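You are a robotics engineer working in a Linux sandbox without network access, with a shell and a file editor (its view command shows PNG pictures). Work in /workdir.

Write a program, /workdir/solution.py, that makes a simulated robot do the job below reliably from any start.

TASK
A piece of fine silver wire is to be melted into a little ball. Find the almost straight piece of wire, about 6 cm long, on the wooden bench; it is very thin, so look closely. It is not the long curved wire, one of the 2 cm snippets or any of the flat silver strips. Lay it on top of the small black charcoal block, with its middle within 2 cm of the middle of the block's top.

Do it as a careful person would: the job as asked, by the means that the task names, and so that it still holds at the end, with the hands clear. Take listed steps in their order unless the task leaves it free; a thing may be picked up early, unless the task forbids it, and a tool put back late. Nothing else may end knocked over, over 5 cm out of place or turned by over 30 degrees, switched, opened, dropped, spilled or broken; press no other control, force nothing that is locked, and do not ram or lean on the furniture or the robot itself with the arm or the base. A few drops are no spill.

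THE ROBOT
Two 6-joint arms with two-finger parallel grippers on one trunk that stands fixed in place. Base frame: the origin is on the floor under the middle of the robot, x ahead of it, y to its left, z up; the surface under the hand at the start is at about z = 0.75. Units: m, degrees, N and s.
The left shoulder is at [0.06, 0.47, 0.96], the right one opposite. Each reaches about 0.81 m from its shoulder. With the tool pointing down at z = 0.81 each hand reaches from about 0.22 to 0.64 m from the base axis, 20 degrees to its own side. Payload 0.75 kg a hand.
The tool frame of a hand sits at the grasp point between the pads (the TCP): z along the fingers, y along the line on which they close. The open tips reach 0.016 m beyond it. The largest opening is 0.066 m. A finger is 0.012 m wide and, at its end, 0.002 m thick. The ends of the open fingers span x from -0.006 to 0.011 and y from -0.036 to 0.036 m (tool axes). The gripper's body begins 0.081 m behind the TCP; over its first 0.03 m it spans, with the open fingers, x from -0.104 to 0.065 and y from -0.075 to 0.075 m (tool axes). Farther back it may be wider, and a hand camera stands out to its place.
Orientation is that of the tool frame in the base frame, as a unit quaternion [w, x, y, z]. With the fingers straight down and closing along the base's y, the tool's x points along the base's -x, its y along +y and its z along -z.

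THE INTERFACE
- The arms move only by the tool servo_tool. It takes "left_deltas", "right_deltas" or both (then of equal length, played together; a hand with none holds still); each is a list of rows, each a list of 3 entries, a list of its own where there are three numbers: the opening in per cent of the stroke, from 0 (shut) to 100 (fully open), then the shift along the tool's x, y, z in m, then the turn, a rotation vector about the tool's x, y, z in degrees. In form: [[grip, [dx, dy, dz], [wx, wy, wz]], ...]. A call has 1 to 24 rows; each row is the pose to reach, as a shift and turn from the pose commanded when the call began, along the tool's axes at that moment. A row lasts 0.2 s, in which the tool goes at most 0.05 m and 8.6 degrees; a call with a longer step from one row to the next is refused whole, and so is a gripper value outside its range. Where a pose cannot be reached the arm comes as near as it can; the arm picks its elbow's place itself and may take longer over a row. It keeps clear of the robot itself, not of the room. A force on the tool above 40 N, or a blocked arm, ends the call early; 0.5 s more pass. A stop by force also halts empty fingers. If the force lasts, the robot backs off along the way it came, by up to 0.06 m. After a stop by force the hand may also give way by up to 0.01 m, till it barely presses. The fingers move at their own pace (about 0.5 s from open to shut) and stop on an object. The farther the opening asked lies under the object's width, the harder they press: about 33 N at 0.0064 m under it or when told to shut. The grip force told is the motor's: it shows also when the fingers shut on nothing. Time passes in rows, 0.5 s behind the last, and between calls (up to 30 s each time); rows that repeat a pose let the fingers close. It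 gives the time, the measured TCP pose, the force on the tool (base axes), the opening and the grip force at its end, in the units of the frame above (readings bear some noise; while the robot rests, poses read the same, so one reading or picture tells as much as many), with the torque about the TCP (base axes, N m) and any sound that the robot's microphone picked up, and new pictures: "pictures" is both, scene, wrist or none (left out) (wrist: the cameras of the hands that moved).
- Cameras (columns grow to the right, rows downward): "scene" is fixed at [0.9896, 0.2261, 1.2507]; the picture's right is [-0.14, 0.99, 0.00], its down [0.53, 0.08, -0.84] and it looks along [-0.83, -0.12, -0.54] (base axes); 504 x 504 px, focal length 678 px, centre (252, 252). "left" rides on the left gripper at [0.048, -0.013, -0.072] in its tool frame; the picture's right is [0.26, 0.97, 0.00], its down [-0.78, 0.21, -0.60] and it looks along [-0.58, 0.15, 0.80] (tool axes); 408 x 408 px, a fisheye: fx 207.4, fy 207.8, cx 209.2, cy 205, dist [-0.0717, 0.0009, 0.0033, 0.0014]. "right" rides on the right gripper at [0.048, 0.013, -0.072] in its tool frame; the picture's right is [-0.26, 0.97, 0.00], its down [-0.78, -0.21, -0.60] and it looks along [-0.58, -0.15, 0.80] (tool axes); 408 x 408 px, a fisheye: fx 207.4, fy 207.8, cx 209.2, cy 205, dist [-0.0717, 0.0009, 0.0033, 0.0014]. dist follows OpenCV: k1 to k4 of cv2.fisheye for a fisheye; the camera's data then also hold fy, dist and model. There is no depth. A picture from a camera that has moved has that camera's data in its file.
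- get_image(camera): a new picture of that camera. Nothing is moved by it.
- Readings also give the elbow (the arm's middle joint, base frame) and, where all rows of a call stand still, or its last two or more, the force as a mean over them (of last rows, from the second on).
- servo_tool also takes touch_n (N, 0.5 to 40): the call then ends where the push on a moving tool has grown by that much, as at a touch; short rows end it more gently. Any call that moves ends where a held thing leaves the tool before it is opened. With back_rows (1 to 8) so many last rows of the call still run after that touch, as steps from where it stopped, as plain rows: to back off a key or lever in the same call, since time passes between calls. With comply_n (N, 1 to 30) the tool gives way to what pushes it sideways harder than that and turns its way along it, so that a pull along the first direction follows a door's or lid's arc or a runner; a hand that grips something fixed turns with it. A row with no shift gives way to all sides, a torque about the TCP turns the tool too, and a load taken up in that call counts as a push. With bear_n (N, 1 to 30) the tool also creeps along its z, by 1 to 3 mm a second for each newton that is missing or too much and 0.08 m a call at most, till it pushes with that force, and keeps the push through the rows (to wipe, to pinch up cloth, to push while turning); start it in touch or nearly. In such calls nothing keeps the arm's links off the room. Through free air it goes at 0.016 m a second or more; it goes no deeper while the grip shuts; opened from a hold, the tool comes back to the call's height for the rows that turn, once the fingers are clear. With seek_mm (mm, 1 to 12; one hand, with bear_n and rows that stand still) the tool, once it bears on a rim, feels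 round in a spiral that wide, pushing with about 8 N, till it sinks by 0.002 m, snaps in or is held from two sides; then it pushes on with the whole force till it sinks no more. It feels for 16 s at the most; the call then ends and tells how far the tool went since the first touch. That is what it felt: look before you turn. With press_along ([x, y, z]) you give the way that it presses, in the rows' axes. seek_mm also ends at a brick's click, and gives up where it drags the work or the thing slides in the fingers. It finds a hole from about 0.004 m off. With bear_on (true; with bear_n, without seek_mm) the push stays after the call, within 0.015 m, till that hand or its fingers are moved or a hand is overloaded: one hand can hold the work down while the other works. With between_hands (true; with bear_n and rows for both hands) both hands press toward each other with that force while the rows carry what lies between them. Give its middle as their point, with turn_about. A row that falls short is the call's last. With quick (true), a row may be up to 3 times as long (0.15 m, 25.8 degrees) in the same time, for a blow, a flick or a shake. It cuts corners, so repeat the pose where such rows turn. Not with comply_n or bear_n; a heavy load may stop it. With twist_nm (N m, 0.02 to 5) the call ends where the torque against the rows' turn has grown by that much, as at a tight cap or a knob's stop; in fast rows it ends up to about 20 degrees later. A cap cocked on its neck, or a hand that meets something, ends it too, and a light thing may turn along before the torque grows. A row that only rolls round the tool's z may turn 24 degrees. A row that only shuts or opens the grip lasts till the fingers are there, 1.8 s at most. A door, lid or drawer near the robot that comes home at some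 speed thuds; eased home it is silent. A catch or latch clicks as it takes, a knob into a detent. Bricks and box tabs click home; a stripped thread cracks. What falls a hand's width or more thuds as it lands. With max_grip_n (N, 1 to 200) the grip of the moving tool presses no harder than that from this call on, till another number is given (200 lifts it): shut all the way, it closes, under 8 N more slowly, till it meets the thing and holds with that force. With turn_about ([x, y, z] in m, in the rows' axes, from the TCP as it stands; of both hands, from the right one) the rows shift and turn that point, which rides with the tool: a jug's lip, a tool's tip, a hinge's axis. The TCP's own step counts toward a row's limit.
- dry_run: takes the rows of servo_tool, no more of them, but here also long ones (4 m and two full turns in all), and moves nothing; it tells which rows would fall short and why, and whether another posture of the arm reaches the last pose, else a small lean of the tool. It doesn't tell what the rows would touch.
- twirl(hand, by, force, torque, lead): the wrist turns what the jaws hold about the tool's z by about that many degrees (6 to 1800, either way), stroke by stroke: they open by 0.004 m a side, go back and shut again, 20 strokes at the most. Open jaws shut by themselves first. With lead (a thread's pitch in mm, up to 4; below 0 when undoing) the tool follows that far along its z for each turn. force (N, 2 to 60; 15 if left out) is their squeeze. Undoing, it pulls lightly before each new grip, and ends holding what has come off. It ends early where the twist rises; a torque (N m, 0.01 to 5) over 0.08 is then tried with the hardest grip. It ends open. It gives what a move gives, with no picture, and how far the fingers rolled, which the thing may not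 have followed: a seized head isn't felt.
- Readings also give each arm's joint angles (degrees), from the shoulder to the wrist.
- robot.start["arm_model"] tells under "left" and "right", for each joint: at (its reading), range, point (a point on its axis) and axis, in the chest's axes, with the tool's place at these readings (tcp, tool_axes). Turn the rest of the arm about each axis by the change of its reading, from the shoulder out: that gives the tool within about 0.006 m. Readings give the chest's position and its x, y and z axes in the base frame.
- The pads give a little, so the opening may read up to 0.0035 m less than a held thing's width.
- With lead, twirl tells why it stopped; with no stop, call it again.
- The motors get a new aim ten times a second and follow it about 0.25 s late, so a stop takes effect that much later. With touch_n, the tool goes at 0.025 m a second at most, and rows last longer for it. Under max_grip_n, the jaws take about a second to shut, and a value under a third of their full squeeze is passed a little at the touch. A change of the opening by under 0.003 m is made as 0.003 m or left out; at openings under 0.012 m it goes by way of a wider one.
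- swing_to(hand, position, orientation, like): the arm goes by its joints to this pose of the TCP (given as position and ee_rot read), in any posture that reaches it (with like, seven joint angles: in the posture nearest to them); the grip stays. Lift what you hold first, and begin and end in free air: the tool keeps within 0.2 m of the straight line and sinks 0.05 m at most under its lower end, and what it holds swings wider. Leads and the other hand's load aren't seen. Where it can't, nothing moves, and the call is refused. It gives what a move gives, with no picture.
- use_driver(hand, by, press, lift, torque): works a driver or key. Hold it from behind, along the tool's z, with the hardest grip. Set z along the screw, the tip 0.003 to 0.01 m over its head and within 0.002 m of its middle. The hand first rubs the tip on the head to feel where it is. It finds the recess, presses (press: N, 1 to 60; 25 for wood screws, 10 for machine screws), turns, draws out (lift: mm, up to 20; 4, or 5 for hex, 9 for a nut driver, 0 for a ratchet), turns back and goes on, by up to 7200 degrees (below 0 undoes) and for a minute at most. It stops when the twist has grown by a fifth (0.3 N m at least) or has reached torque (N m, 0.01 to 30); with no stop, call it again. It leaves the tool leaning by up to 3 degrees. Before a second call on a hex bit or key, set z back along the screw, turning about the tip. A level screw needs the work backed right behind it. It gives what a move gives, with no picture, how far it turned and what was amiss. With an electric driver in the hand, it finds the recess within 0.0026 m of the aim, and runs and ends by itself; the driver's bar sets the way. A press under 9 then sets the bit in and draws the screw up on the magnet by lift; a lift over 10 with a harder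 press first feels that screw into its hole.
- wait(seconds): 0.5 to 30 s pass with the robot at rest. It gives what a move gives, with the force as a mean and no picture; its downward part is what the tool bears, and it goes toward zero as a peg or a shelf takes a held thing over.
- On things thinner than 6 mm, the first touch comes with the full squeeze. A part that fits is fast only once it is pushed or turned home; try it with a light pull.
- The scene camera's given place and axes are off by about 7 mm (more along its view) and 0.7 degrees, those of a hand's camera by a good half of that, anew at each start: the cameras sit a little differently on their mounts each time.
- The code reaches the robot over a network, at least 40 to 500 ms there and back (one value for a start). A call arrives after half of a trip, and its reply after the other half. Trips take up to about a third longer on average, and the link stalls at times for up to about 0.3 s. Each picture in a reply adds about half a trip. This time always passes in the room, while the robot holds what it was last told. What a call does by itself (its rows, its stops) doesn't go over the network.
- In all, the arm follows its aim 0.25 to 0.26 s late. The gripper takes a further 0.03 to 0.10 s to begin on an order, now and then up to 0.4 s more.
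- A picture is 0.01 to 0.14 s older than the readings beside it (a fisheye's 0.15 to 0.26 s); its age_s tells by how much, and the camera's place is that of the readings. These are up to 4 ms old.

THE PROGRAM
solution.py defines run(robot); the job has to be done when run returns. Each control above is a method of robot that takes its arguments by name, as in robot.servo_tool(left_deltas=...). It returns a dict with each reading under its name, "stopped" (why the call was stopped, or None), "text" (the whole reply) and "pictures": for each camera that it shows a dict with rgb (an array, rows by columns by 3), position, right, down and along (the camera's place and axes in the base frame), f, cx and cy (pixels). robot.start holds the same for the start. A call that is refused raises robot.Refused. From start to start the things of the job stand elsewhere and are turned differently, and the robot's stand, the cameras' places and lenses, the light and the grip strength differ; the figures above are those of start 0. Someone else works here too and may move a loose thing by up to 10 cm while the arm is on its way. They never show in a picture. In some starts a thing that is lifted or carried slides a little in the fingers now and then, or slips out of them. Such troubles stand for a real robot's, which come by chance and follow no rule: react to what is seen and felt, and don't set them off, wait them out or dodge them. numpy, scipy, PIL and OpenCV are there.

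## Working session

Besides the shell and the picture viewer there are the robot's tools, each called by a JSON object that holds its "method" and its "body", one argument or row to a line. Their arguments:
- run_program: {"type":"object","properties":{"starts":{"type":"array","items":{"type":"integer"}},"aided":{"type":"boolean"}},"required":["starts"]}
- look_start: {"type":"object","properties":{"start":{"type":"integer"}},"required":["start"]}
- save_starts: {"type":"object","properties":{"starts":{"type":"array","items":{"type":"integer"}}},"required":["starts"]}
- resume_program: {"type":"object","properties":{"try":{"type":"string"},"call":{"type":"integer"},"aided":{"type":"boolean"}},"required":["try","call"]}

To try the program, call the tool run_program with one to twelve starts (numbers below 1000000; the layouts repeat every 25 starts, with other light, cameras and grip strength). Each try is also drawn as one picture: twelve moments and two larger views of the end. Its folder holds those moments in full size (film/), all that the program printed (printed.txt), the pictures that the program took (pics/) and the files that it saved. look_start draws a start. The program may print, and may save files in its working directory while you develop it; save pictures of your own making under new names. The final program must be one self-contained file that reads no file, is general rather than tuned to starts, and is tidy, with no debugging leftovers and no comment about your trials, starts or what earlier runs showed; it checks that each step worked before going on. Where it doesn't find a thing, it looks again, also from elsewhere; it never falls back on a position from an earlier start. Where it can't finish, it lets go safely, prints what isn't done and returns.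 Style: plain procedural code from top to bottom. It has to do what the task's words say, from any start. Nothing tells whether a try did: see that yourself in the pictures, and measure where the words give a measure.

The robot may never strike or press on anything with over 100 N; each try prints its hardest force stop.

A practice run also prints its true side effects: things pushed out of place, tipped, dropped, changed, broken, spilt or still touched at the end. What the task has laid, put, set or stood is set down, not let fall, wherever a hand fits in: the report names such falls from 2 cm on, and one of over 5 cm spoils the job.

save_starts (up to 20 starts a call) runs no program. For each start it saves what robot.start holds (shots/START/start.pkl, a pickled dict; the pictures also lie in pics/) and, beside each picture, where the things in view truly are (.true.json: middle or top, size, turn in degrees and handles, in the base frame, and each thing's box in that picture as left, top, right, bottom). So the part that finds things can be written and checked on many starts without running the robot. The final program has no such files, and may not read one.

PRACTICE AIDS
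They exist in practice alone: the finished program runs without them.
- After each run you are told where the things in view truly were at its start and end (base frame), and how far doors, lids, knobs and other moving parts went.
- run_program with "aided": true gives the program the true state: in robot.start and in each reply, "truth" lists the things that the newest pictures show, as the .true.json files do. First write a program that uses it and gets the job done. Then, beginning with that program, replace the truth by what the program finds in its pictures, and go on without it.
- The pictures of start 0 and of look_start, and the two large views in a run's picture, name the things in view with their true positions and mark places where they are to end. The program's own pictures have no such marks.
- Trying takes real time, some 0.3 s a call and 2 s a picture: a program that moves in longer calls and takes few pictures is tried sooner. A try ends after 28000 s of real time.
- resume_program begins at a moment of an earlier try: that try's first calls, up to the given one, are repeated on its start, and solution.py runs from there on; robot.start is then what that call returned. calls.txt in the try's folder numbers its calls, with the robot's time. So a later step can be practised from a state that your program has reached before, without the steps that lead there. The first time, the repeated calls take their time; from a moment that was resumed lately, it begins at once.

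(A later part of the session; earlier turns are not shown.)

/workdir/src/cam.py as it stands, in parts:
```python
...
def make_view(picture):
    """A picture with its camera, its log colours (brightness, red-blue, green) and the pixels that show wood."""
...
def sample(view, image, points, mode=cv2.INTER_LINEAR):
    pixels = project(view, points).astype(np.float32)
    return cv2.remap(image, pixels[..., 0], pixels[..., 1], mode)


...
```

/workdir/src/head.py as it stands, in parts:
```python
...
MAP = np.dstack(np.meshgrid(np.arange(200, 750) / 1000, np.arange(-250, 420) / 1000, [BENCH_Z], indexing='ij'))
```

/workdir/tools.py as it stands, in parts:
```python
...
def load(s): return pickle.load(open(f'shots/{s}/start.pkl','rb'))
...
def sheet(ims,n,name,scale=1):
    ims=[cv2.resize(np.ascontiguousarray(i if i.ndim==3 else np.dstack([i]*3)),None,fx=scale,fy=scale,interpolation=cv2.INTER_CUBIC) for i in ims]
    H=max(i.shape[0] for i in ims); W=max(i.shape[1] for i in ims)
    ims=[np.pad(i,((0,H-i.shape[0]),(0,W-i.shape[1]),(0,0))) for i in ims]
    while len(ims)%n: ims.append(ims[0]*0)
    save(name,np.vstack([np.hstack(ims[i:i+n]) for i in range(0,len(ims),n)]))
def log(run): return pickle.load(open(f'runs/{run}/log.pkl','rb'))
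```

{"method": "run_program", "body": {
  "starts": [0,1,4,5,6,8,9,10,11,12,13,14],
  "aided": true
}}

```text
start 0: the program ran to its end; ended at 31 s after 17 calls; force stops 0; side effects: none; picture: runs/040_start0/film.png
truly, at the start (base frame, m): short silver wire middle [0.541, 0.146, 0.75], turned -90.0 degrees; charcoal block middle [0.501, 0.057, 0.76], turned 32.0 degrees; torch igniter button middle [0.585, -0.075, 0.897], slid to -0.0 (shut 0.0, open 0.005); torch gas knob middle [0.585, -0.1, 0.875], turned to 0.0 degrees (shut 0.0, open 120.0); third hand jaw middle [0.58, 0.339, 0.826], turned to -0.0 degrees (shut 0.0, open 10.0); third hand arm middle [0.59, 0.301, 0.818], turned to 0.0 degrees (shut -25.0, open 50.0); third hand swivel middle [0.61, 0.271, 0.818], turned to 0.0 degrees (shut -80.0, open 80.0); butane blowtorch middle [0.585, -0.059, 0.821], turned -90.0 degrees; soldering block middle [0.408, 0.456, 0.786], turned -69.0 degrees; narrow silver ring middle [0.515, -0.18, 0.756], turned -90.0 degrees; brass tweezers arm middle [0.439, 0.227, 0.755], turned to -0.0 degrees (shut 0.0, open 4.0); blackened silver ring middle [0.51, -0.212, 0.757], turned -90.0 degrees; steel bench block middle [0.35, -0.3, 0.76], turned -86.0 degrees; thin silver offcut middle [0.447, 0.086, 0.75], turned -90.0 degrees; brass tweezers middle [0.44, 0.221, 0.755], turned 46.0 degrees; short silver offcut middle [0.394, 0.228, 0.75], turned -90.0 degrees
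truly, at the end (base frame, m): short silver wire middle [0.541, 0.146, 0.75], turned -90.0 degrees; charcoal block middle [0.501, 0.057, 0.76], turned 32.0 degrees; first silver bezel strip bend middle [0.336, 0.186, 0.75], turned to 0.0 degrees (shut 0.0, open 80.0); silver bezel strip middle [0.328, 0.204, 0.751], turned -90.0 degrees; second silver bezel strip bend middle [0.345, 0.17, 0.75], turned to 0.0 degrees (shut 0.0, open 80.0); third silver bezel strip bend middle [0.352, 0.154, 0.751], turned to 0.0 degrees (shut 0.0, open 80.0); fourth silver bezel strip bend middle [0.358, 0.141, 0.752], turned to 0.0 degrees (shut 0.0, open 80.0); long silver offcut middle [0.38, 0.231, 0.75], turned -90.0 degrees; short silver offcut middle [0.394, 0.228, 0.75], turned -90.0 degrees; soldering pick middle [0.434, 0.177, 0.754], turned 43.0 degrees; brass tweezers middle [0.44, 0.221, 0.755], turned 46.0 degrees; brass tweezers arm middle [0.439, 0.227, 0.755], turned to -0.0 degrees (shut 0.0, open 4.0); silver star plate middle [0.464, 0.144, 0.75], turned -90.0 degrees; thin silver offcut middle [0.447, 0.086, 0.75], turned -90.0 degrees; silver star plate middle [0.486, 0.176, 0.75], turned -90.0 degrees; silver star plate middle [0.47, 0.115, 0.75], turned -90.0 degrees
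truly, parts that move: torch igniter button slides from 0 (shut) to 5 (open) mm: -0 at the start, -0 to -0 on the way, -0 at the end; torch gas knob turns from 0 (shut) to 120 (open) degrees: 0 at the start, 0 to 0 on the way, 0 at the end; third hand jaw turns from 0 (shut) to 10 (open) degrees: -0 at the start, -0 to -0 on the way, -0 at the end; third hand arm turns from -25 (shut) to 50 (open) degrees: 0 at the start, 0 to 0 on the way, 0 at the end; third hand swivel turns from -80 (shut) to 80 (open) degrees: 0 at the start, 0 to 0 on the way, 0 at the end; brass tweezers arm turns from 0 (shut) to 4 (open) degrees: -0 at the start, -0 to -0 on the way, -0 at the end; fourth silver bezel strip bend turns from 0 (shut) to 80 (open) degrees: 0 at the start, 0 to 0 on the way, 0 at the end; third silver bezel strip bend turns from 0 (shut) to 80 (open) degrees: 0 at the start, 0 to 0 on the way, 0 at the end

start 1: the program ran to its end; ended at 31 s after 17 calls; force stops 0; side effects: none; picture: runs/040_start1/film.png
truly, at the start (base frame, m): charcoal block middle [0.568, 0.169, 0.76], turned 11.0 degrees; torch igniter button middle [0.585, -0.075, 0.897], slid to -0.0 (shut 0.0, open 0.005); torch gas knob middle [0.585, -0.1, 0.875], turned to 0.0 degrees (shut 0.0, open 120.0); butane blowtorch middle [0.585, -0.059, 0.821], turned -90.0 degrees; long silver offcut middle [0.38, 0.231, 0.75], turned -90.0 degrees; short silver offcut middle [0.394, 0.228, 0.75], turned -90.0 degrees; brass tweezers arm middle [0.439, 0.227, 0.755], turned to -0.0 degrees (shut 0.0, open 4.0); silver bezel strip middle [0.328, 0.204, 0.751], turned -90.0 degrees; brass tweezers middle [0.44, 0.221, 0.755], turned 46.0 degrees; narrow silver ring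 middle [0.515, -0.18, 0.756], turned -90.0 degrees; soldering block middle [0.409, 0.456, 0.786], turned -69.0 degrees; first silver bezel strip bend middle [0.336, 0.186, 0.75], turned to 0.0 degrees (shut 0.0, open 80.0); third hand jaw middle [0.58, 0.339, 0.826], turned to -0.0 degrees (shut 0.0, open 10.0); fourth silver bezel strip bend middle [0.358, 0.141, 0.752], turned to 0.0 degrees (shut 0.0, open 80.0); second silver bezel strip bend middle [0.345, 0.17, 0.75], turned to 0.0 degrees (shut 0.0, open 80.0); soldering pick middle [0.434, 0.177, 0.754], turned 43.0 degrees
truly, at the end (base frame, m): short silver wire middle [0.316, 0.023, 0.75], turned -90.0 degrees; charcoal block middle [0.568, 0.169, 0.76], turned 11.0 degrees; first silver bezel strip bend middle [0.336, 0.186, 0.75], turned to 0.0 degrees (shut 0.0, open 80.0); second silver bezel strip bend middle [0.345, 0.17, 0.75], turned to 0.0 degrees (shut 0.0, open 80.0); silver bezel strip middle [0.328, 0.204, 0.751], turned -90.0 degrees; third silver bezel strip bend middle [0.352, 0.154, 0.751], turned to 0.0 degrees (shut 0.0, open 80.0); fourth silver bezel strip bend middle [0.358, 0.141, 0.752], turned to 0.0 degrees (shut 0.0, open 80.0); long silver offcut middle [0.38, 0.231, 0.75], turned -90.0 degrees; short silver offcut middle [0.394, 0.228, 0.75], turned -90.0 degrees; soldering pick middle [0.434, 0.177, 0.754], turned 43.0 degrees; brass tweezers middle [0.44, 0.221, 0.755], turned 46.0 degrees; brass tweezers arm middle [0.439, 0.227, 0.755], turned to -0.0 degrees (shut 0.0, open 4.0); silver star plate middle [0.464, 0.143, 0.75], turned -90.0 degrees; silver star plate middle [0.47, 0.115, 0.75], turned -90.0 degrees; silver star plate middle [0.487, 0.176, 0.75], turned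 -90.0 degrees; steel bench block middle [0.35, -0.3, 0.76], turned -86.0 degrees
truly, parts that move: torch igniter button slides from 0 (shut) to 5 (open) mm: -0 at the start, -0 to -0 on the way, -0 at the end; torch gas knob turns from 0 (shut) to 120 (open) degrees: 0 at the start, 0 to 0 on the way, 0 at the end; brass tweezers arm turns from 0 (shut) to 4 (open) degrees: -0 at the start, -0 to -0 on the way, -0 at the end; first silver bezel strip bend turns from 0 (shut) to 80 (open) degrees: 0 at the start, 0 to 0 on the way, 0 at the end; third hand jaw turns from 0 (shut) to 10 (open) degrees: -0 at the start, -0 to -0 on the way, -0 at the end; fourth silver bezel strip bend turns from 0 (shut) to 80 (open) degrees: 0 at the start, 0 to 0 on the way, 0 at the end; second silver bezel strip bend turns from 0 (shut) to 80 (open) degrees: 0 at the start, 0 to 0 on the way, 0 at the end; third hand arm turns from -25 (shut) to 50 (open) degrees: 0 at the start, 0 to 0 on the way, 0 at the end

start 4: the program ran to its end; ended at 33 s after 17 calls; force stops 0; side effects: none; picture: runs/040_start4/film.png
truly, at the start (base frame, m): charcoal block middle [0.593, 0.199, 0.76], turned -160.0 degrees; brass tweezers middle [0.44, 0.271, 0.755], turned 46.0 degrees; short silver offcut middle [0.394, 0.278, 0.75], turned -90.0 degrees; long silver offcut middle [0.38, 0.281, 0.75], turned -90.0 degrees; brass tweezers arm middle [0.439, 0.277, 0.755], turned to -0.0 degrees (shut 0.0, open 4.0); soldering pick middle [0.434, 0.227, 0.754], turned 43.0 degrees; first silver bezel strip bend middle [0.336, 0.236, 0.75], turned to 0.0 degrees (shut 0.0, open 80.0); silver bezel strip middle [0.328, 0.254, 0.751], turned -90.0 degrees; second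 silver bezel strip bend middle [0.345, 0.22, 0.75], turned to 0.0 degrees (shut 0.0, open 80.0); third silver bezel strip bend middle [0.352, 0.204, 0.751], turned to 0.0 degrees (shut 0.0, open 80.0); fourth silver bezel strip bend middle [0.358, 0.191, 0.752], turned to 0.0 degrees (shut 0.0, open 80.0); silver star plate middle [0.464, 0.194, 0.75], turned -90.0 degrees; silver star plate middle [0.486, 0.226, 0.75], turned -90.0 degrees; silver star plate middle [0.47, 0.165, 0.75], turned -90.0 degrees; third hand arm middle [0.59, 0.351, 0.818], turned to 0.0 degrees (shut -25.0, open 50.0); thin silver offcut middle [0.447, 0.136, 0.75], turned -90.0 degrees
truly, at the end (base frame, m): charcoal block middle [0.593, 0.199, 0.76], turned -160.0 degrees; fourth silver bezel strip bend middle [0.358, 0.191, 0.752], turned to 0.0 degrees (shut 0.0, open 80.0); third silver bezel strip bend middle [0.352, 0.204, 0.751], turned to 0.0 degrees (shut 0.0, open 80.0); second silver bezel strip bend middle [0.345, 0.22, 0.75], turned to 0.0 degrees (shut 0.0, open 80.0); first silver bezel strip bend middle [0.336, 0.236, 0.75], turned to 0.0 degrees (shut 0.0, open 80.0); silver bezel strip middle [0.328, 0.254, 0.751], turned -90.0 degrees; soldering pick middle [0.434, 0.227, 0.754], turned 43.0 degrees; long silver offcut middle [0.38, 0.281, 0.75], turned -90.0 degrees; brass tweezers middle [0.44, 0.271, 0.755], turned 46.0 degrees; short silver offcut middle [0.394, 0.278, 0.75], turned -90.0 degrees; thin silver offcut middle [0.447, 0.136, 0.75], turned -90.0 degrees; silver star plate middle [0.464, 0.194, 0.75], turned -90.0 degrees; brass tweezers arm middle [0.439, 0.277, 0.755], turned to -0.0 degrees (shut 0.0, open 4.0); silver star plate middle [0.47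, 0.165, 0.75], turned -90.0 degrees; silver star plate middle [0.486, 0.226, 0.75], turned -90.0 degrees; steel bench block middle [0.35, -0.25, 0.76], turned -86.0 degrees
truly, parts that move: brass tweezers arm turns from 0 (shut) to 4 (open) degrees: -0 at the start, -0 to -0 on the way, -0 at the end; first silver bezel strip bend turns from 0 (shut) to 80 (open) degrees: 0 at the start, 0 to 0 on the way, 0 at the end; second silver bezel strip bend turns from 0 (shut) to 80 (open) degrees: 0 at the start, 0 to 0 on the way, 0 at the end; third silver bezel strip bend turns from 0 (shut) to 80 (open) degrees: 0 at the start, 0 to 0 on the way, 0 at the end; fourth silver bezel strip bend turns from 0 (shut) to 80 (open) degrees: 0 at the start, 0 to 0 on the way, 0 at the end; third hand arm turns from -25 (shut) to 50 (open) degrees: 0 at the start, 0 to 0 on the way, 0 at the end; third hand jaw turns from 0 (shut) to 10 (open) degrees: -0 at the start, -0 to -0 on the way, -0 at the end; torch igniter button slides from 0 (shut) to 5 (open) mm: -0 at the start, -0 to -0 on the way, -0 at the end

start 5: the program ran to its end; ended at 30 s after 17 calls; force stops 0; side effects: none; picture: runs/040_start5/film.png
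truly, at the start (base frame, m): charcoal block middle [0.529, 0.084, 0.76], turned -25.0 degrees; brass tweezers middle [0.44, 0.271, 0.755], turned 46.0 degrees; brass tweezers arm middle [0.439, 0.277, 0.755], turned to -0.0 degrees (shut 0.0, open 4.0); soldering pick middle [0.434, 0.227, 0.754], turned 43.0 degrees; short silver offcut middle [0.394, 0.278, 0.75], turned -90.0 degrees; long silver offcut middle [0.38, 0.281, 0.75], turned -90.0 degrees; second silver bezel strip bend middle [0.345, 0.22, 0.75], turned to 0.0 degrees (shut 0.0, open 80.0); first silver bezel strip bend middle [0.336, 0.236, 0.75], turned to 0.0 degrees (shut 0.0, open 80.0); third silver bezel strip bend middle [0.352, 0.204, 0.751], turned to 0.0 degrees (shut 0.0, open 80.0); fourth silver bezel strip bend middle [0.358, 0.191, 0.752], turned to 0.0 degrees (shut 0.0, open 80.0); silver bezel strip middle [0.328, 0.254, 0.751], turned -90.0 degrees; silver star plate middle [0.464, 0.193, 0.75], turned -90.0 degrees; silver star plate middle [0.487, 0.226, 0.75], turned -90.0 degrees; silver star plate middle [0.47, 0.165, 0.75], turned -90.0 degrees; thin silver offcut middle [0.447, 0.136, 0.75], turned -90.0 degrees; third hand arm middle [0.59, 0.351, 0.818], turned to 0.0 degrees (shut -25.0, open 50.0)
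truly, at the end (base frame, m): charcoal block middle [0.529, 0.084, 0.76], turned -25.0 degrees; fourth silver bezel strip bend middle [0.358, 0.191, 0.752], turned to 0.0 degrees (shut 0.0, open 80.0); third silver bezel strip bend middle [0.352, 0.204, 0.751], turned to 0.0 degrees (shut 0.0, open 80.0); second silver bezel strip bend middle [0.345, 0.22, 0.75], turned to 0.0 degrees (shut 0.0, open 80.0); first silver bezel strip bend middle [0.336, 0.236, 0.75], turned to 0.0 degrees (shut 0.0, open 80.0); soldering pick middle [0.434, 0.227, 0.754], turned 43.0 degrees; silver bezel strip middle [0.328, 0.254, 0.751], turned -90.0 degrees; long silver offcut middle [0.38, 0.281, 0.75], turned -90.0 degrees; brass tweezers middle [0.44, 0.271, 0.755], turned 46.0 degrees; thin silver offcut middle [0.447, 0.136, 0.75], turned -90.0 degrees; silver star plate middle [0.464, 0.193, 0.75], turned -90.0 degrees; brass tweezers arm middle [0.439, 0.277, 0.755], turned to -0.0 degrees (shut 0.0, open 4.0); silver star plate middle [0.47, 0.165, 0.75], turned -90.0 degrees; steel bench block middle [0.35, -0.25, 0.76], turned -86.0 degrees; jewellers hammer middle [0.39, -0.369, 0.762], turned 2.0 degrees; torch igniter button middle [0.585, -0.025, 0.897], slid to -0.0 (shut 0.0, open 0.005)
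truly, parts that move: brass tweezers arm turns from 0 (shut) to 4 (open) degrees: -0 at the start, -0 to -0 on the way, -0 at the end; second silver bezel strip bend turns from 0 (shut) to 80 (open) degrees: 0 at the start, 0 to 0 on the way, 0 at the end; first silver bezel strip bend turns from 0 (shut) to 80 (open) degrees: 0 at the start, 0 to 0 on the way, 0 at the end; third silver bezel strip bend turns from 0 (shut) to 80 (open) degrees: 0 at the start, 0 to 0 on the way, 0 at the end; fourth silver bezel strip bend turns from 0 (shut) to 80 (open) degrees: 0 at the start, 0 to 0 on the way, 0 at the end; third hand arm turns from -25 (shut) to 50 (open) degrees: 0 at the start, 0 to 0 on the way, 0 at the end; third hand jaw turns from 0 (shut) to 10 (open) degrees: -0 at the start, -0 to -0 on the way, -0 at the end; torch igniter button slides from 0 (shut) to 5 (open) mm: -0 at the start, -0 to -0 on the way, -0 at the end

start 6: the program ran to its end; ended at 30 s after 17 calls; force stops 0; side effects: none; picture: runs/040_start6/film.png
truly, at the start (base frame, m): short silver wire middle [0.437, 0.131, 0.75], turned -90.0 degrees; charcoal block middle [0.522, 0.137, 0.76], turned 95.0 degrees; third long silver wire bend middle [0.394, 0.0, 0.75], turned to -0.0 degrees (shut 0.0, open 80.0); long silver offcut middle [0.38, 0.231, 0.75], turned -90.0 degrees; short silver offcut middle [0.394, 0.228, 0.75], turned -90.0 degrees; second long silver wire bend middle [0.415, 0.029, 0.75], turned to -0.0 degrees (shut 0.0, open 80.0); brass tweezers middle [0.44, 0.221, 0.755], turned 46.0 degrees; brass tweezers arm middle [0.439, 0.227, 0.755], turned to -0.0 degrees (shut 0.0, open 4.0); silver bezel strip middle [0.328, 0.204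, 0.751], turned -90.0 degrees; first silver bezel strip bend middle [0.336, 0.186, 0.75], turned to 0.0 degrees (shut 0.0, open 80.0); second silver bezel strip bend middle [0.345, 0.17, 0.75], turned to 0.0 degrees (shut 0.0, open 80.0); soldering pick middle [0.434, 0.177, 0.754], turned 43.0 degrees; torch igniter button middle [0.585, -0.075, 0.897], slid to -0.0 (shut 0.0, open 0.005); third silver bezel strip bend middle [0.352, 0.154, 0.751], turned to 0.0 degrees (shut 0.0, open 80.0); fourth silver bezel strip bend middle [0.358, 0.141, 0.752], turned to 0.0 degrees (shut 0.0, open 80.0); torch gas knob middle [0.585, -0.1, 0.875], turned to 0.0 degrees (shut 0.0, open 120.0)
truly, at the end (base frame, m): short silver wire middle [0.437, 0.131, 0.75], turned -90.0 degrees; charcoal block middle [0.522, 0.137, 0.76], turned 95.0 degrees; first silver bezel strip bend middle [0.336, 0.186, 0.75], turned to 0.0 degrees (shut 0.0, open 80.0); silver bezel strip middle [0.328, 0.204, 0.751], turned -90.0 degrees; second silver bezel strip bend middle [0.345, 0.17, 0.75], turned to 0.0 degrees (shut 0.0, open 80.0); third silver bezel strip bend middle [0.352, 0.154, 0.751], turned to 0.0 degrees (shut 0.0, open 80.0); fourth silver bezel strip bend middle [0.358, 0.141, 0.752], turned to 0.0 degrees (shut 0.0, open 80.0); long silver offcut middle [0.38, 0.231, 0.75], turned -90.0 degrees; short silver offcut middle [0.394, 0.228, 0.75], turned -90.0 degrees; soldering pick middle [0.434, 0.177, 0.754], turned 43.0 degrees; brass tweezers middle [0.44, 0.221, 0.755], turned 46.0 degrees; brass tweezers arm middle [0.439, 0.227, 0.755], turned to -0.0 degrees (shut 0.0, open 4.0); silver star plate middle [0.464, 0.144, 0.75], turned -90.0 degrees; thin silver offcut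 middle [0.447, 0.086, 0.75], turned -90.0 degrees; silver star plate middle [0.47, 0.115, 0.75], turned -90.0 degrees; silver star plate middle [0.486, 0.176, 0.75], turned -90.0 degrees
truly, parts that move: third long silver wire bend turns from 0 (shut) to 80 (open) degrees: -0 at the start, -0 to -0 on the way, -0 at the end; second long silver wire bend turns from 0 (shut) to 80 (open) degrees: -0 at the start, -0 to -0 on the way, -0 at the end; brass tweezers arm turns from 0 (shut) to 4 (open) degrees: -0 at the start, -0 to -0 on the way, -0 at the end; first silver bezel strip bend turns from 0 (shut) to 80 (open) degrees: 0 at the start, 0 to 0 on the way, 0 at the end; second silver bezel strip bend turns from 0 (shut) to 80 (open) degrees: 0 at the start, 0 to 0 on the way, 0 at the end; torch igniter button slides from 0 (shut) to 5 (open) mm: -0 at the start, -0 to -0 on the way, -0 at the end; third silver bezel strip bend turns from 0 (shut) to 80 (open) degrees: 0 at the start, 0 to 0 on the way, 0 at the end; fourth silver bezel strip bend turns from 0 (shut) to 80 (open) degrees: 0 at the start, 0 to 0 on the way, 0 at the end

start 8: the program ran to its end; ended at 31 s after 17 calls; force stops 0; side effects: none; picture: runs/040_start8/film.png
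truly, at the start (base frame, m): short silver wire middle [0.518, 0.155, 0.75], turned -90.0 degrees; charcoal block middle [0.606, 0.094, 0.76], turned -169.0 degrees; torch igniter button middle [0.585, -0.075, 0.897], slid to -0.0 (shut 0.0, open 0.005); torch gas knob middle [0.585, -0.1, 0.875], turned to 0.0 degrees (shut 0.0, open 120.0); butane blowtorch middle [0.585, -0.059, 0.821], turned -90.0 degrees; thin silver offcut middle [0.447, 0.086, 0.75], turned -90.0 degrees; long silver offcut middle [0.38, 0.231, 0.75], turned -90.0 degrees; short silver offcut middle [0.394, 0.228, 0.75], turned -90.0 degrees; silver bezel strip middle [0.328, 0.204, 0.751], turned -90.0 degrees; brass tweezers arm middle [0.439, 0.227, 0.755], turned to -0.0 degrees (shut 0.0, open 4.0); brass tweezers middle [0.44, 0.221, 0.755], turned 46.0 degrees; first silver bezel strip bend middle [0.336, 0.186, 0.75], turned to 0.0 degrees (shut 0.0, open 80.0); narrow silver ring middle [0.515, -0.18, 0.756], turned -90.0 degrees; second silver bezel strip bend middle [0.345, 0.17, 0.75], turned to 0.0 degrees (shut 0.0, open 80.0); fourth silver bezel strip bend middle [0.358, 0.141, 0.752], turned to 0.0 degrees (shut 0.0, open 80.0); soldering pick middle [0.434, 0.177, 0.754], turned 43.0 degrees
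truly, at the end (base frame, m): short silver wire middle [0.518, 0.155, 0.75], turned -90.0 degrees; charcoal block middle [0.606, 0.094, 0.76], turned -169.0 degrees; silver bezel strip middle [0.328, 0.204, 0.751], turned -90.0 degrees; first silver bezel strip bend middle [0.336, 0.186, 0.75], turned to 0.0 degrees (shut 0.0, open 80.0); second silver bezel strip bend middle [0.345, 0.17, 0.75], turned to 0.0 degrees (shut 0.0, open 80.0); third silver bezel strip bend middle [0.352, 0.154, 0.751], turned to 0.0 degrees (shut 0.0, open 80.0); fourth silver bezel strip bend middle [0.358, 0.141, 0.752], turned to 0.0 degrees (shut 0.0, open 80.0); long silver offcut middle [0.38, 0.231, 0.75], turned -90.0 degrees; short silver offcut middle [0.394, 0.228, 0.75], turned -90.0 degrees; soldering pick middle [0.434, 0.177, 0.754], turned 43.0 degrees; brass tweezers middle [0.44, 0.221, 0.755], turned 46.0 degrees; brass tweezers arm middle [0.439, 0.227, 0.755], turned to -0.0 degrees (shut 0.0, open 4.0); silver star plate middle [0.464, 0.144, 0.75], turned -90.0 degrees; thin silver offcut middle [0.447, 0.086, 0.75], turned -90.0 degrees; silver star plate middle [0.486, 0.176, 0.75], turned -90.0 degrees; silver star plate middle [0.47, 0.115, 0.75], turned -90.0 degrees
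truly, parts that move: torch igniter button slides from 0 (shut) to 5 (open) mm: -0 at the start, -0 to -0 on the way, -0 at the end; torch gas knob turns from 0 (shut) to 120 (open) degrees: 0 at the start, 0 to 0 on the way, 0 at the end; brass tweezers arm turns from 0 (shut) to 4 (open) degrees: -0 at the start, -0 to -0 on the way, -0 at the end; first silver bezel strip bend turns from 0 (shut) to 80 (open) degrees: 0 at the start, 0 to 0 on the way, 0 at the end; second silver bezel strip bend turns from 0 (shut) to 80 (open) degrees: 0 at the start, 0 to 0 on the way, 0 at the end; fourth silver bezel strip bend turns from 0 (shut) to 80 (open) degrees: 0 at the start, 0 to 0 on the way, 0 at the end; third silver bezel strip bend turns from 0 (shut) to 80 (open) degrees: 0 at the start, 0 to 0 on the way, 0 at the end; third hand jaw turns from 0 (shut) to 10 (open) degrees: -0 at the start, -0 to -0 on the way, -0 at the end

start 9: the program ran to its end; ended at 36 s after 17 calls; force stops 0; side effects: none; picture: runs/040_start9/film.png
truly, at the start (base frame, m): short silver wire middle [0.52, 0.035, 0.75], turned -90.0 degrees; charcoal block middle [0.595, 0.082, 0.76], turned -176.0 degrees; steel bench block middle [0.35, -0.25, 0.76], turned -86.0 degrees; blackened silver ring middle [0.51, -0.162, 0.757], turned -90.0 degrees; torch gas knob middle [0.585, -0.05, 0.875], turned to 0.0 degrees (shut 0.0, open 120.0); narrow silver ring middle [0.515, -0.13, 0.756], turned -90.0 degrees; torch igniter button middle [0.585, -0.025, 0.897], slid to -0.0 (shut 0.0, open 0.005); silver sheet middle [0.514, -0.22, 0.754], turned -84.0 degrees; felt tray middle [0.54, -0.18, 0.756], turned -90.0 degrees; wide silver ring middle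 [0.56, -0.13, 0.76], turned -90.0 degrees; silver ingot middle [0.56, -0.18, 0.76], turned -10.0 degrees; brass tweezers middle [0.44, 0.271, 0.755], turned 46.0 degrees; brass tweezers arm middle [0.439, 0.277, 0.755], turned to -0.0 degrees (shut 0.0, open 4.0); butane blowtorch middle [0.585, -0.009, 0.821], turned -90.0 degrees; third hand arm middle [0.59, 0.351, 0.818], turned to 0.0 degrees (shut -25.0, open 50.0); soldering pick middle [0.434, 0.227, 0.754], turned 43.0 degrees
truly, at the end (base frame, m): short silver wire middle [0.52, 0.035, 0.75], turned -90.0 degrees; charcoal block middle [0.595, 0.082, 0.76], turned -176.0 degrees; fourth silver bezel strip bend middle [0.358, 0.191, 0.752], turned to 0.0 degrees (shut 0.0, open 80.0); third silver bezel strip bend middle [0.352, 0.204, 0.751], turned to 0.0 degrees (shut 0.0, open 80.0); second silver bezel strip bend middle [0.345, 0.22, 0.75], turned to 0.0 degrees (shut 0.0, open 80.0); first silver bezel strip bend middle [0.336, 0.236, 0.75], turned to 0.0 degrees (shut 0.0, open 80.0); soldering pick middle [0.434, 0.227, 0.754], turned 43.0 degrees; silver bezel strip middle [0.328, 0.254, 0.751], turned -90.0 degrees; brass tweezers middle [0.44, 0.271, 0.755], turned 46.0 degrees; long silver offcut middle [0.38, 0.281, 0.75], turned -90.0 degrees; thin silver offcut middle [0.447, 0.136, 0.75], turned -90.0 degrees; short silver offcut middle [0.394, 0.278, 0.75], turned -90.0 degrees; silver star plate middle [0.464, 0.193, 0.75], turned -90.0 degrees; silver star plate middle [0.47, 0.165, 0.75], turned -90.0 degrees; brass tweezers arm middle [0.439, 0.277, 0.755], turned to -0.0 degrees (shut 0.0, open 4.0); silver star plate middle [0.487, 0.226, 0.75], turned -90.0 degrees
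truly, parts that move: torch gas knob turns from 0 (shut) to 120 (open) degrees: 0 at the start, 0 to 0 on the way, 0 at the end; torch igniter button slides from 0 (shut) to 5 (open) mm: -0 at the start, -0 to -0 on the way, -0 at the end; brass tweezers arm turns from 0 (shut) to 4 (open) degrees: -0 at the start, -0 to -0 on the way, -0 at the end; third hand arm turns from -25 (shut) to 50 (open) degrees: 0 at the start, 0 to 0 on the way, 0 at the end; third hand jaw turns from 0 (shut) to 10 (open) degrees: -0 at the start, -0 to -0 on the way, -0 at the end; first silver bezel strip bend turns from 0 (shut) to 80 (open) degrees: 0 at the start, 0 to 0 on the way, 0 at the end; second silver bezel strip bend turns from 0 (shut) to 80 (open) degrees: 0 at the start, 0 to 0 on the way, 0 at the end; third silver bezel strip bend turns from 0 (shut) to 80 (open) degrees: 0 at the start, 0 to 0 on the way, 0 at the end

start 10: the program ran to its end; ended at 32 s after 17 calls; force stops 0; side effects: none; picture: runs/040_start10/film.png
truly, at the start (base frame, m): short silver wire middle [0.404, 0.121, 0.75], turned -90.0 degrees; charcoal block middle [0.537, 0.136, 0.76], turned -84.0 degrees; torch igniter button middle [0.585, -0.025, 0.897], slid to -0.0 (shut 0.0, open 0.005); torch gas knob middle [0.585, -0.05, 0.875], turned to 0.0 degrees (shut 0.0, open 120.0); long silver offcut middle [0.38, 0.281, 0.75], turned -90.0 degrees; short silver offcut middle [0.394, 0.278, 0.75], turned -90.0 degrees; brass tweezers arm middle [0.439, 0.277, 0.755], turned to -0.0 degrees (shut 0.0, open 4.0); brass tweezers middle [0.44, 0.271, 0.755], turned 46.0 degrees; silver bezel strip middle [0.328, 0.254, 0.751], turned -90.0 degrees; first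 silver bezel strip bend middle [0.336, 0.236, 0.75], turned to 0.0 degrees (shut 0.0, open 80.0); soldering pick middle [0.434, 0.227, 0.754], turned 43.0 degrees; second silver bezel strip bend middle [0.345, 0.22, 0.75], turned to 0.0 degrees (shut 0.0, open 80.0); third hand jaw middle [0.58, 0.389, 0.826], turned to -0.0 degrees (shut 0.0, open 10.0); butane blowtorch middle [0.585, -0.009, 0.821], turned -90.0 degrees; third silver bezel strip bend middle [0.352, 0.204, 0.751], turned to 0.0 degrees (shut 0.0, open 80.0); third hand arm middle [0.59, 0.351, 0.818], turned to 0.0 degrees (shut -25.0, open 50.0)
truly, at the end (base frame, m): short silver wire middle [0.404, 0.121, 0.75], turned -90.0 degrees; charcoal block middle [0.537, 0.136, 0.76], turned -84.0 degrees; fourth silver bezel strip bend middle [0.358, 0.191, 0.752], turned to 0.0 degrees (shut 0.0, open 80.0); third silver bezel strip bend middle [0.352, 0.204, 0.751], turned to 0.0 degrees (shut 0.0, open 80.0); second silver bezel strip bend middle [0.345, 0.22, 0.75], turned to 0.0 degrees (shut 0.0, open 80.0); first silver bezel strip bend middle [0.336, 0.236, 0.75], turned to 0.0 degrees (shut 0.0, open 80.0); silver bezel strip middle [0.328, 0.254, 0.751], turned -90.0 degrees; soldering pick middle [0.434, 0.227, 0.754], turned 43.0 degrees; long silver offcut middle [0.38, 0.281, 0.75], turned -90.0 degrees; short silver offcut middle [0.394, 0.278, 0.75], turned -90.0 degrees; brass tweezers middle [0.44, 0.271, 0.755], turned 46.0 degrees; thin silver offcut middle [0.447, 0.136, 0.75], turned -90.0 degrees; brass tweezers arm middle [0.439, 0.277, 0.755], turned to -0.0 degrees (shut 0.0, open 4.0); silver star plate middle [0.464, 0.193, 0.75], turned -90.0 degrees; silver star plate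 middle [0.47, 0.165, 0.75], turned -90.0 degrees; silver star plate middle [0.487, 0.226, 0.75], turned -90.0 degrees
truly, parts that move: torch igniter button slides from 0 (shut) to 5 (open) mm: -0 at the start, -0 to -0 on the way, -0 at the end; torch gas knob turns from 0 (shut) to 120 (open) degrees: 0 at the start, 0 to 0 on the way, 0 at the end; brass tweezers arm turns from 0 (shut) to 4 (open) degrees: -0 at the start, -0 to -0 on the way, -0 at the end; first silver bezel strip bend turns from 0 (shut) to 80 (open) degrees: 0 at the start, 0 to 0 on the way, 0 at the end; second silver bezel strip bend turns from 0 (shut) to 80 (open) degrees: 0 at the start, 0 to 0 on the way, 0 at the end; third hand jaw turns from 0 (shut) to 10 (open) degrees: -0 at the start, -0 to -0 on the way, -0 at the end; third silver bezel strip bend turns from 0 (shut) to 80 (open) degrees: 0 at the start, 0 to 0 on the way, 0 at the end; third hand arm turns from -25 (shut) to 50 (open) degrees: 0 at the start, 0 to 0 on the way, 0 at the end

start 11: the program ran to its end; ended at 37 s after 17 calls; force stops 0; side effects: none; picture: runs/040_start11/film.png
truly, at the start (base frame, m): short silver wire middle [0.446, 0.06, 0.75], turned -90.0 degrees; charcoal block middle [0.578, 0.056, 0.76], turned 2.0 degrees; silver bezel strip middle [0.328, 0.204, 0.751], turned -90.0 degrees; long silver offcut middle [0.38, 0.231, 0.75], turned -90.0 degrees; first silver bezel strip bend middle [0.336, 0.186, 0.75], turned to 0.0 degrees (shut 0.0, open 80.0); short silver offcut middle [0.394, 0.228, 0.75], turned -90.0 degrees; torch igniter button middle [0.585, -0.075, 0.897], slid to -0.0 (shut 0.0, open 0.005); second silver bezel strip bend middle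 [0.345, 0.17, 0.75], turned to 0.0 degrees (shut 0.0, open 80.0); brass tweezers middle [0.44, 0.221, 0.755], turned 46.0 degrees; third silver bezel strip bend middle [0.352, 0.154, 0.751], turned to 0.0 degrees (shut 0.0, open 80.0); brass tweezers arm middle [0.439, 0.227, 0.755], turned to -0.0 degrees (shut 0.0, open 4.0); soldering pick middle [0.434, 0.177, 0.754], turned 43.0 degrees; fourth silver bezel strip bend middle [0.358, 0.141, 0.752], turned to 0.0 degrees (shut 0.0, open 80.0); torch gas knob middle [0.585, -0.1, 0.875], turned to 0.0 degrees (shut 0.0, open 120.0); silver star plate middle [0.464, 0.144, 0.75], turned -90.0 degrees; silver star plate middle [0.486, 0.176, 0.75], turned -90.0 degrees
truly, at the end (base frame, m): short silver wire middle [0.446, 0.06, 0.75], turned -90.0 degrees; charcoal block middle [0.578, 0.056, 0.76], turned 2.0 degrees; first silver bezel strip bend middle [0.336, 0.186, 0.75], turned to 0.0 degrees (shut 0.0, open 80.0); second silver bezel strip bend middle [0.345, 0.17, 0.75], turned to 0.0 degrees (shut 0.0, open 80.0); third silver bezel strip bend middle [0.352, 0.154, 0.751], turned to 0.0 degrees (shut 0.0, open 80.0); silver bezel strip middle [0.328, 0.204, 0.751], turned -90.0 degrees; fourth silver bezel strip bend middle [0.358, 0.141, 0.752], turned to 0.0 degrees (shut 0.0, open 80.0); long silver offcut middle [0.38, 0.231, 0.75], turned -90.0 degrees; soldering pick middle [0.434, 0.177, 0.754], turned 43.0 degrees; short silver offcut middle [0.394, 0.228, 0.75], turned -90.0 degrees; brass tweezers middle [0.44, 0.221, 0.755], turned 46.0 degrees; brass tweezers arm middle [0.439, 0.227, 0.755], turned to -0.0 degrees (shut 0.0, open 4.0); silver star plate middle [0.464, 0.144, 0.75], turned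 -90.0 degrees; thin silver offcut middle [0.447, 0.086, 0.75], turned -90.0 degrees; silver star plate middle [0.47, 0.115, 0.75], turned -90.0 degrees; silver star plate middle [0.486, 0.176, 0.75], turned -90.0 degrees
truly, parts that move: first silver bezel strip bend turns from 0 (shut) to 80 (open) degrees: 0 at the start, 0 to 0 on the way, 0 at the end; torch igniter button slides from 0 (shut) to 5 (open) mm: -0 at the start, -0 to -0 on the way, -0 at the end; second silver bezel strip bend turns from 0 (shut) to 80 (open) degrees: 0 at the start, 0 to 0 on the way, 0 at the end; third silver bezel strip bend turns from 0 (shut) to 80 (open) degrees: 0 at the start, 0 to 0 on the way, 0 at the end; brass tweezers arm turns from 0 (shut) to 4 (open) degrees: -0 at the start, -0 to -0 on the way, -0 at the end; fourth silver bezel strip bend turns from 0 (shut) to 80 (open) degrees: 0 at the start, 0 to 0 on the way, 0 at the end; torch gas knob turns from 0 (shut) to 120 (open) degrees: 0 at the start, 0 to 0 on the way, 0 at the end; third hand jaw turns from 0 (shut) to 10 (open) degrees: -0 at the start, -0 to -0 on the way, -0 at the end

start 12: the program ran to its end; ended at 29 s after 17 calls; force stops 0; side effects: none; picture: runs/040_start12/film.png
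truly, at the start (base frame, m): short silver wire middle [0.406, 0.024, 0.751], turned -89.0 degrees; charcoal block middle [0.457, 0.107, 0.76], turned -120.0 degrees; torch igniter button middle [0.585, -0.025, 0.897], slid to -0.0 (shut 0.0, open 0.005); torch gas knob middle [0.585, -0.05, 0.875], turned to 0.0 degrees (shut 0.0, open 120.0); fourth silver bezel strip bend middle [0.358, 0.191, 0.752], turned to 0.0 degrees (shut 0.0, open 80.0); third silver bezel strip bend middle [0.352, 0.204, 0.751], turned to 0.0 degrees (shut 0.0, open 80.0); steel bench block middle [0.35, -0.25, 0.76], turned -86.0 degrees; soldering pick middle [0.434, 0.227, 0.754], turned 43.0 degrees; second silver bezel strip bend middle [0.345, 0.22, 0.75], turned to 0.0 degrees (shut 0.0, open 80.0); first silver bezel strip bend middle [0.336, 0.236, 0.75], turned to 0.0 degrees (shut 0.0, open 80.0); silver bezel strip middle [0.328, 0.254, 0.751], turned -90.0 degrees; brass tweezers middle [0.44, 0.271, 0.755], turned 46.0 degrees; narrow silver ring middle [0.515, -0.13, 0.756], turned -90.0 degrees; first long silver wire bend middle [0.418, 0.114, 0.75], turned to -0.0 degrees (shut 0.0, open 80.0); purple stone middle [0.466, 0.192, 0.752], turned -90.0 degrees; blackened silver ring middle [0.51, -0.162, 0.757], turned -90.0 degrees
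truly, at the end (base frame, m): short silver wire middle [0.406, 0.024, 0.751], turned -89.0 degrees; charcoal block middle [0.457, 0.107, 0.76], turned -120.0 degrees; fourth silver bezel strip bend middle [0.358, 0.191, 0.752], turned to 0.0 degrees (shut 0.0, open 80.0); third silver bezel strip bend middle [0.352, 0.204, 0.751], turned to 0.0 degrees (shut 0.0, open 80.0); second silver bezel strip bend middle [0.345, 0.22, 0.75], turned to 0.0 degrees (shut 0.0, open 80.0); first silver bezel strip bend middle [0.336, 0.236, 0.75], turned to 0.0 degrees (shut 0.0, open 80.0); silver bezel strip middle [0.328, 0.254, 0.751], turned -90.0 degrees; soldering pick middle [0.434, 0.227, 0.754], turned 43.0 degrees; long silver offcut middle [0.38, 0.281, 0.75], turned -90.0 degrees; first long silver wire bend middle [0.418, 0.114, 0.75], turned to -0.0 degrees (shut 0.0, open 80.0); short silver offcut middle [0.394, 0.278, 0.75], turned -90.0 degrees; brass tweezers middle [0.44, 0.271, 0.755], turned 46.0 degrees; purple stone middle [0.466, 0.192, 0.752], turned -90.0 degrees; brass tweezers arm middle [0.439, 0.277, 0.755], turned to -0.0 degrees (shut 0.0, open 4.0); silver star plate middle [0.464, 0.193, 0.75], turned -90.0 degrees; silver star plate middle [0.47, 0.165, 0.75], turned -90.0 degrees
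truly, parts that move: torch igniter button slides from 0 (shut) to 5 (open) mm: -0 at the start, -0 to -0 on the way, -0 at the end; torch gas knob turns from 0 (shut) to 120 (open) degrees: 0 at the start, 0 to 0 on the way, 0 at the end; fourth silver bezel strip bend turns from 0 (shut) to 80 (open) degrees: 0 at the start, 0 to 0 on the way, 0 at the end; third silver bezel strip bend turns from 0 (shut) to 80 (open) degrees: 0 at the start, 0 to 0 on the way, 0 at the end; second silver bezel strip bend turns from 0 (shut) to 80 (open) degrees: 0 at the start, 0 to 0 on the way, 0 at the end; first silver bezel strip bend turns from 0 (shut) to 80 (open) degrees: 0 at the start, 0 to 0 on the way, 0 at the end; first long silver wire bend turns from 0 (shut) to 80 (open) degrees: -0 at the start, -0 to -0 on the way, -0 at the end; brass tweezers arm turns from 0 (shut) to 4 (open) degrees: -0 at the start, -0 to -0 on the way, -0 at the end

start 13: the program ran to its end; ended at 32 s after 17 calls; force stops 0; side effects: none; picture: runs/040_start13/film.png
truly, at the start (base frame, m): short silver wire middle [0.422, 0.091, 0.75], turned -90.0 degrees; charcoal block middle [0.629, 0.174, 0.76], turned -11.0 degrees; silver bezel strip middle [0.378, 0.254, 0.751], turned -90.0 degrees; long silver offcut middle [0.43, 0.281, 0.75], turned -90.0 degrees; first silver bezel strip bend middle [0.386, 0.236, 0.75], turned to 0.0 degrees (shut 0.0, open 80.0); short silver offcut middle [0.444, 0.278, 0.75], turned -90.0 degrees; second silver bezel strip bend middle [0.395, 0.22, 0.75], turned to 0.0 degrees (shut 0.0, open 80.0); third silver bezel strip bend middle [0.402, 0.204, 0.751], turned to 0.0 degrees (shut 0.0, open 80.0); brass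 tweezers middle [0.49, 0.271, 0.755], turned 46.0 degrees; fourth silver bezel strip bend middle [0.408, 0.191, 0.752], turned to 0.0 degrees (shut 0.0, open 80.0); brass tweezers arm middle [0.489, 0.277, 0.755], turned to -0.0 degrees (shut 0.0, open 4.0); soldering pick middle [0.484, 0.227, 0.754], turned 43.0 degrees; torch igniter button middle [0.635, -0.025, 0.897], slid to -0.0 (shut 0.0, open 0.005); soldering block middle [0.458, 0.506, 0.786], turned -69.0 degrees; torch gas knob middle [0.635, -0.05, 0.875], turned to 0.0 degrees (shut 0.0, open 120.0); steel bench block middle [0.4, -0.25, 0.76], turned -86.0 degrees
truly, at the end (base frame, m): short silver wire middle [0.422, 0.091, 0.75], turned -90.0 degrees; charcoal block middle [0.629, 0.174, 0.76], turned -11.0 degrees; third silver bezel strip bend middle [0.402, 0.204, 0.751], turned to 0.0 degrees (shut 0.0, open 80.0); fourth silver bezel strip bend middle [0.408, 0.191, 0.752], turned to 0.0 degrees (shut 0.0, open 80.0); second silver bezel strip bend middle [0.395, 0.22, 0.75], turned to 0.0 degrees (shut 0.0, open 80.0); first silver bezel strip bend middle [0.386, 0.236, 0.75], turned to 0.0 degrees (shut 0.0, open 80.0); silver bezel strip middle [0.378, 0.254, 0.751], turned -90.0 degrees; soldering pick middle [0.484, 0.227, 0.754], turned 43.0 degrees; long silver offcut middle [0.43, 0.281, 0.75], turned -90.0 degrees; short silver offcut middle [0.444, 0.278, 0.75], turned -90.0 degrees; brass tweezers middle [0.49, 0.271, 0.755], turned 46.0 degrees; thin silver offcut middle [0.497, 0.136, 0.75], turned -90.0 degrees; brass tweezers arm middle [0.489, 0.277, 0.755], turned to -0.0 degrees (shut 0.0, open 4.0); silver star plate middle [0.514, 0.194, 0.75], turned -90.0 degrees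; silver star plate middle [0.52, 0.165, 0.75], turned -90.0 degrees; silver star plate middle [0.536, 0.226, 0.75], turned -90.0 degrees
truly, parts that move: first silver bezel strip bend turns from 0 (shut) to 80 (open) degrees: 0 at the start, 0 to 0 on the way, 0 at the end; second silver bezel strip bend turns from 0 (shut) to 80 (open) degrees: 0 at the start, 0 to 0 on the way, 0 at the end; third silver bezel strip bend turns from 0 (shut) to 80 (open) degrees: 0 at the start, 0 to 0 on the way, 0 at the end; fourth silver bezel strip bend turns from 0 (shut) to 80 (open) degrees: 0 at the start, 0 to 0 on the way, 0 at the end; brass tweezers arm turns from 0 (shut) to 4 (open) degrees: -0 at the start, -0 to -0 on the way, -0 at the end; torch igniter button slides from 0 (shut) to 5 (open) mm: -0 at the start, -0 to -0 on the way, -0 at the end; torch gas knob turns from 0 (shut) to 120 (open) degrees: 0 at the start, 0 to 0 on the way, 0 at the end; lilac case lid turns from 0 (shut) to 105 (open) degrees: -0 at the start, -0 to -0 on the way, -0 at the end

start 14: the program ran to its end; ended at 30 s after 17 calls; force stops 0; side effects: none; picture: runs/040_start14/film.png
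truly, at the start (base frame, m): charcoal block middle [0.557, 0.162, 0.76], turned -11.0 degrees; torch igniter button middle [0.585, -0.075, 0.897], slid to -0.0 (shut 0.0, open 0.005); fourth silver bezel strip bend middle [0.358, 0.141, 0.752], turned to 0.0 degrees (shut 0.0, open 80.0); torch gas knob middle [0.585, -0.1, 0.875], turned to 0.0 degrees (shut 0.0, open 120.0); third silver bezel strip bend middle [0.352, 0.154, 0.751], turned to 0.0 degrees (shut 0.0, open 80.0); silver star plate middle [0.47, 0.115, 0.75], turned -90.0 degrees; soldering block middle [0.409, 0.456, 0.786], turned -69.0 degrees; butane blowtorch middle [0.585, -0.059, 0.821], turned -90.0 degrees; second silver bezel strip bend middle [0.345, 0.17, 0.75], turned to 0.0 degrees (shut 0.0, open 80.0); soldering pick middle [0.434, 0.177, 0.754], turned 43.0 degrees; silver star plate middle [0.464, 0.143, 0.75], turned -90.0 degrees; third hand jaw middle [0.58, 0.339, 0.826], turned to -0.0 degrees (shut 0.0, open 10.0); first silver bezel strip bend middle [0.336, 0.186, 0.75], turned to 0.0 degrees (shut 0.0, open 80.0); long silver offcut middle [0.38, 0.231, 0.75], turned -90.0 degrees; short silver offcut middle [0.394, 0.228, 0.75], turned -90.0 degrees; brass tweezers arm middle [0.439, 0.227, 0.755], turned to -0.0 degrees (shut 0.0, open 4.0)
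truly, at the end (base frame, m): charcoal block middle [0.557, 0.162, 0.76], turned -11.0 degrees; first silver bezel strip bend middle [0.336, 0.186, 0.75], turned to 0.0 degrees (shut 0.0, open 80.0); silver bezel strip middle [0.328, 0.204, 0.751], turned -90.0 degrees; second silver bezel strip bend middle [0.345, 0.17, 0.75], turned to 0.0 degrees (shut 0.0, open 80.0); third silver bezel strip bend middle [0.352, 0.154, 0.751], turned to 0.0 degrees (shut 0.0, open 80.0); fourth silver bezel strip bend middle [0.358, 0.141, 0.752], turned to 0.0 degrees (shut 0.0, open 80.0); long silver offcut middle [0.38, 0.231, 0.75], turned -90.0 degrees; soldering pick middle [0.434, 0.177, 0.754], turned 43.0 degrees; brass tweezers middle [0.44, 0.221, 0.755], turned 46.0 degrees; brass tweezers arm middle [0.439, 0.227, 0.755], turned to -0.0 degrees (shut 0.0, open 4.0); silver star plate middle [0.464, 0.143, 0.75], turned -90.0 degrees; silver star plate middle [0.47, 0.115, 0.75], turned -90.0 degrees; silver star plate middle [0.487, 0.176, 0.75], turned -90.0 degrees; steel bench block middle [0.35, -0.3, 0.76], turned -86.0 degrees; third hand arm middle [0.59, 0.301, 0.818], turned to 0.0 degrees (shut -25.0, open 50.0); third hand jaw middle [0.58, 0.339, 0.826], turned to -0.0 degrees (shut 0.0, open 10.0)
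truly, parts that move: torch igniter button slides from 0 (shut) to 5 (open) mm: -0 at the start, -0 to -0 on the way, -0 at the end; fourth silver bezel strip bend turns from 0 (shut) to 80 (open) degrees: 0 at the start, 0 to 0 on the way, 0 at the end; torch gas knob turns from 0 (shut) to 120 (open) degrees: 0 at the start, 0 to 0 on the way, 0 at the end; third silver bezel strip bend turns from 0 (shut) to 80 (open) degrees: 0 at the start, 0 to 0 on the way, 0 at the end; second silver bezel strip bend turns from 0 (shut) to 80 (open) degrees: 0 at the start, 0 to 0 on the way, 0 at the end; third hand jaw turns from 0 (shut) to 10 (open) degrees: -0 at the start, -0 to -0 on the way, -0 at the end; first silver bezel strip bend turns from 0 (shut) to 80 (open) degrees: 0 at the start, 0 to 0 on the way, 0 at the end; brass tweezers arm turns from 0 (shut) to 4 (open) degrees: -0 at the start, -0 to -0 on the way, -0 at the end
```

```bash
cd /workdir; for s in 0 5 9 13; do echo "== $s"; cat runs/040_start$s/notes.txt; done; grep -l "no reg" runs/040*/notes.txt; grep -h tips runs/040*/notes.txt | tr '\n' ';'
cat > lab.py <<'E'
import pickle,numpy as np,cv2,time,glob,sys
for f in ('head','cam'): exec(open(f'src/{f}.py').read())
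from tools import sheet,save
def views_of(run):
    L=pickle.load(open(f'runs/{run}/log.pkl','rb')); out=[]
    T={}
    for r in L:
        for t in r.get('truth',[]): T.setdefault(t['name'],t)
    scene=make_view([r for r in L[1:] if 'scene' in r.get('pictures',{})][0]['pictures']['scene'])
    for r in L:
        if 'view' in r:
            v=make_view(r['pictures']['left']); v['raw']=(v['at'],v['axes']); v.update(r['view']); v['pose']=r.get('pose'); out.append(v)
    return scene,out,T
def ortho(v,img=None,z=0.75,box=np.s_[20:480,130:560]):
    return sample(v,v['rgb'] if img is None else img,MAP[box]+[0,0,z-0.75],cv2.INTER_CUBIC)[::-1,::-1]
E
cat > tmp/l.py <<'E'
exec(open('lab.py').read())
sc,vs,T=views_of('040_start12')
sheet([ortho(v) for v in [sc]+vs],4,'tmp/a.png',1)
E
python3 tmp/l.py
```

```text
== 0
tips [ 6.6 -3.3 13. ] 1.0
reg (333, 376) [-3, -6, -1] [-2.6  0.7  3.1]
reg (181, 199) [-3, -6, -2] [-2.3  0.5  2.7]
reg (265, 299) [-2, -7, -4] [-1.7 -0.3  3.1]
reg (200, 239) [-4, -5, -3] [-1.7 -0.2  3.2]
reg (252, 285) [-4, -7, -3] [-2.   0.4  3. ]
reg (161, 209) [-5, -4, -3] [-2.1 -0.1  3.2]
reg (218, 238) [-5, -5, -4] [-1.7 -0.3  3.7]
== 5
tips [ 5.9  4.3 17.4] 0.2
reg (394, 421) [-18, -4, -3] [0.1 0.3 2.3]
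reg (253, 271) [-20, -5, -5] [0.  0.6 2.3]
reg (309, 345) [-19, -8, -6] [0.5 0.1 2.1]
reg (217, 244) [-18, -6, -4] [0.5 0.4 2. ]
reg (318, 347) [-20, -4, -3] [ 0.3 -0.   2.3]
reg (200, 228) [-15, -4, -3] [ 0.8 -0.2  2.2]
reg (254, 271) [-12, -7, -3] [0.8 0.4 1.8]
== 9
tips [ 7.1 -0.7  4.8] 1.1
reg (354, 385) [-7, -8, -6] [ 3.4 -3.3  0.1]
reg (200, 222) [-8, -7, -9] [ 4.4 -1.8  1.9]
reg (350, 364) [-6, -1, -4] [ 5.3 -1.6 -0.1]
reg (203, 210) [-6, -3, -10] [ 5.1 -2.  -0.3]
reg (307, 327) [-7, -8, -10] [ 4.3 -2.8  0.4]
reg (206, 255) [-11, -4, -13] [ 3.9 -4.1  0.3]
reg (264, 276) [-10, 4, -11] [ 4.6 -2.6 -1.8]
== 13
tips [ 0.3  3.1 17.4] 0.3
reg (400, 447) [-7, -4, 5] [-1.4 -0.   1.2]
reg (305, 352) [-4, -5, 6] [-1.4 -0.2  0.8]
reg (354, 418) [-3, -4, 5] [-1.1 -0.5  1.1]
reg (330, 366) [-3, -6, 4] [-1.  -0.3  1.1]
reg (356, 393) [-6, -5, 5] [-1.3 -0.2  1. ]
reg (151, 184) [-6, -6, 5] [-0.8  0.2  1. ]
reg (229, 267) [-3, -6, 5] [-0.7  0.   1.4]
tips [ 6.6 -3.3 13. ] 1.0;tips [ 6.3 -4.1 10.9] 0.3;tips [ 8.3 -1.1 13.9] 0.6;tips [-2.   2.1 14.4] 0.8;tips [ 1.   2.5 22.8] 1.1;tips [ 0.3  3.1 17.4] 0.3;tips [ 1.5 -1.2 19.1] 0.4;tips [-0.3  2.1 14.9] 0.6;tips [ 5.9  4.3 17.4] 0.2;tips [ 1.9  2.  19.8] 0.9;tips [ 2.1  0.5 22.4] 0.7;tips [ 7.1 -0.7  4.8] 1.1;
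```

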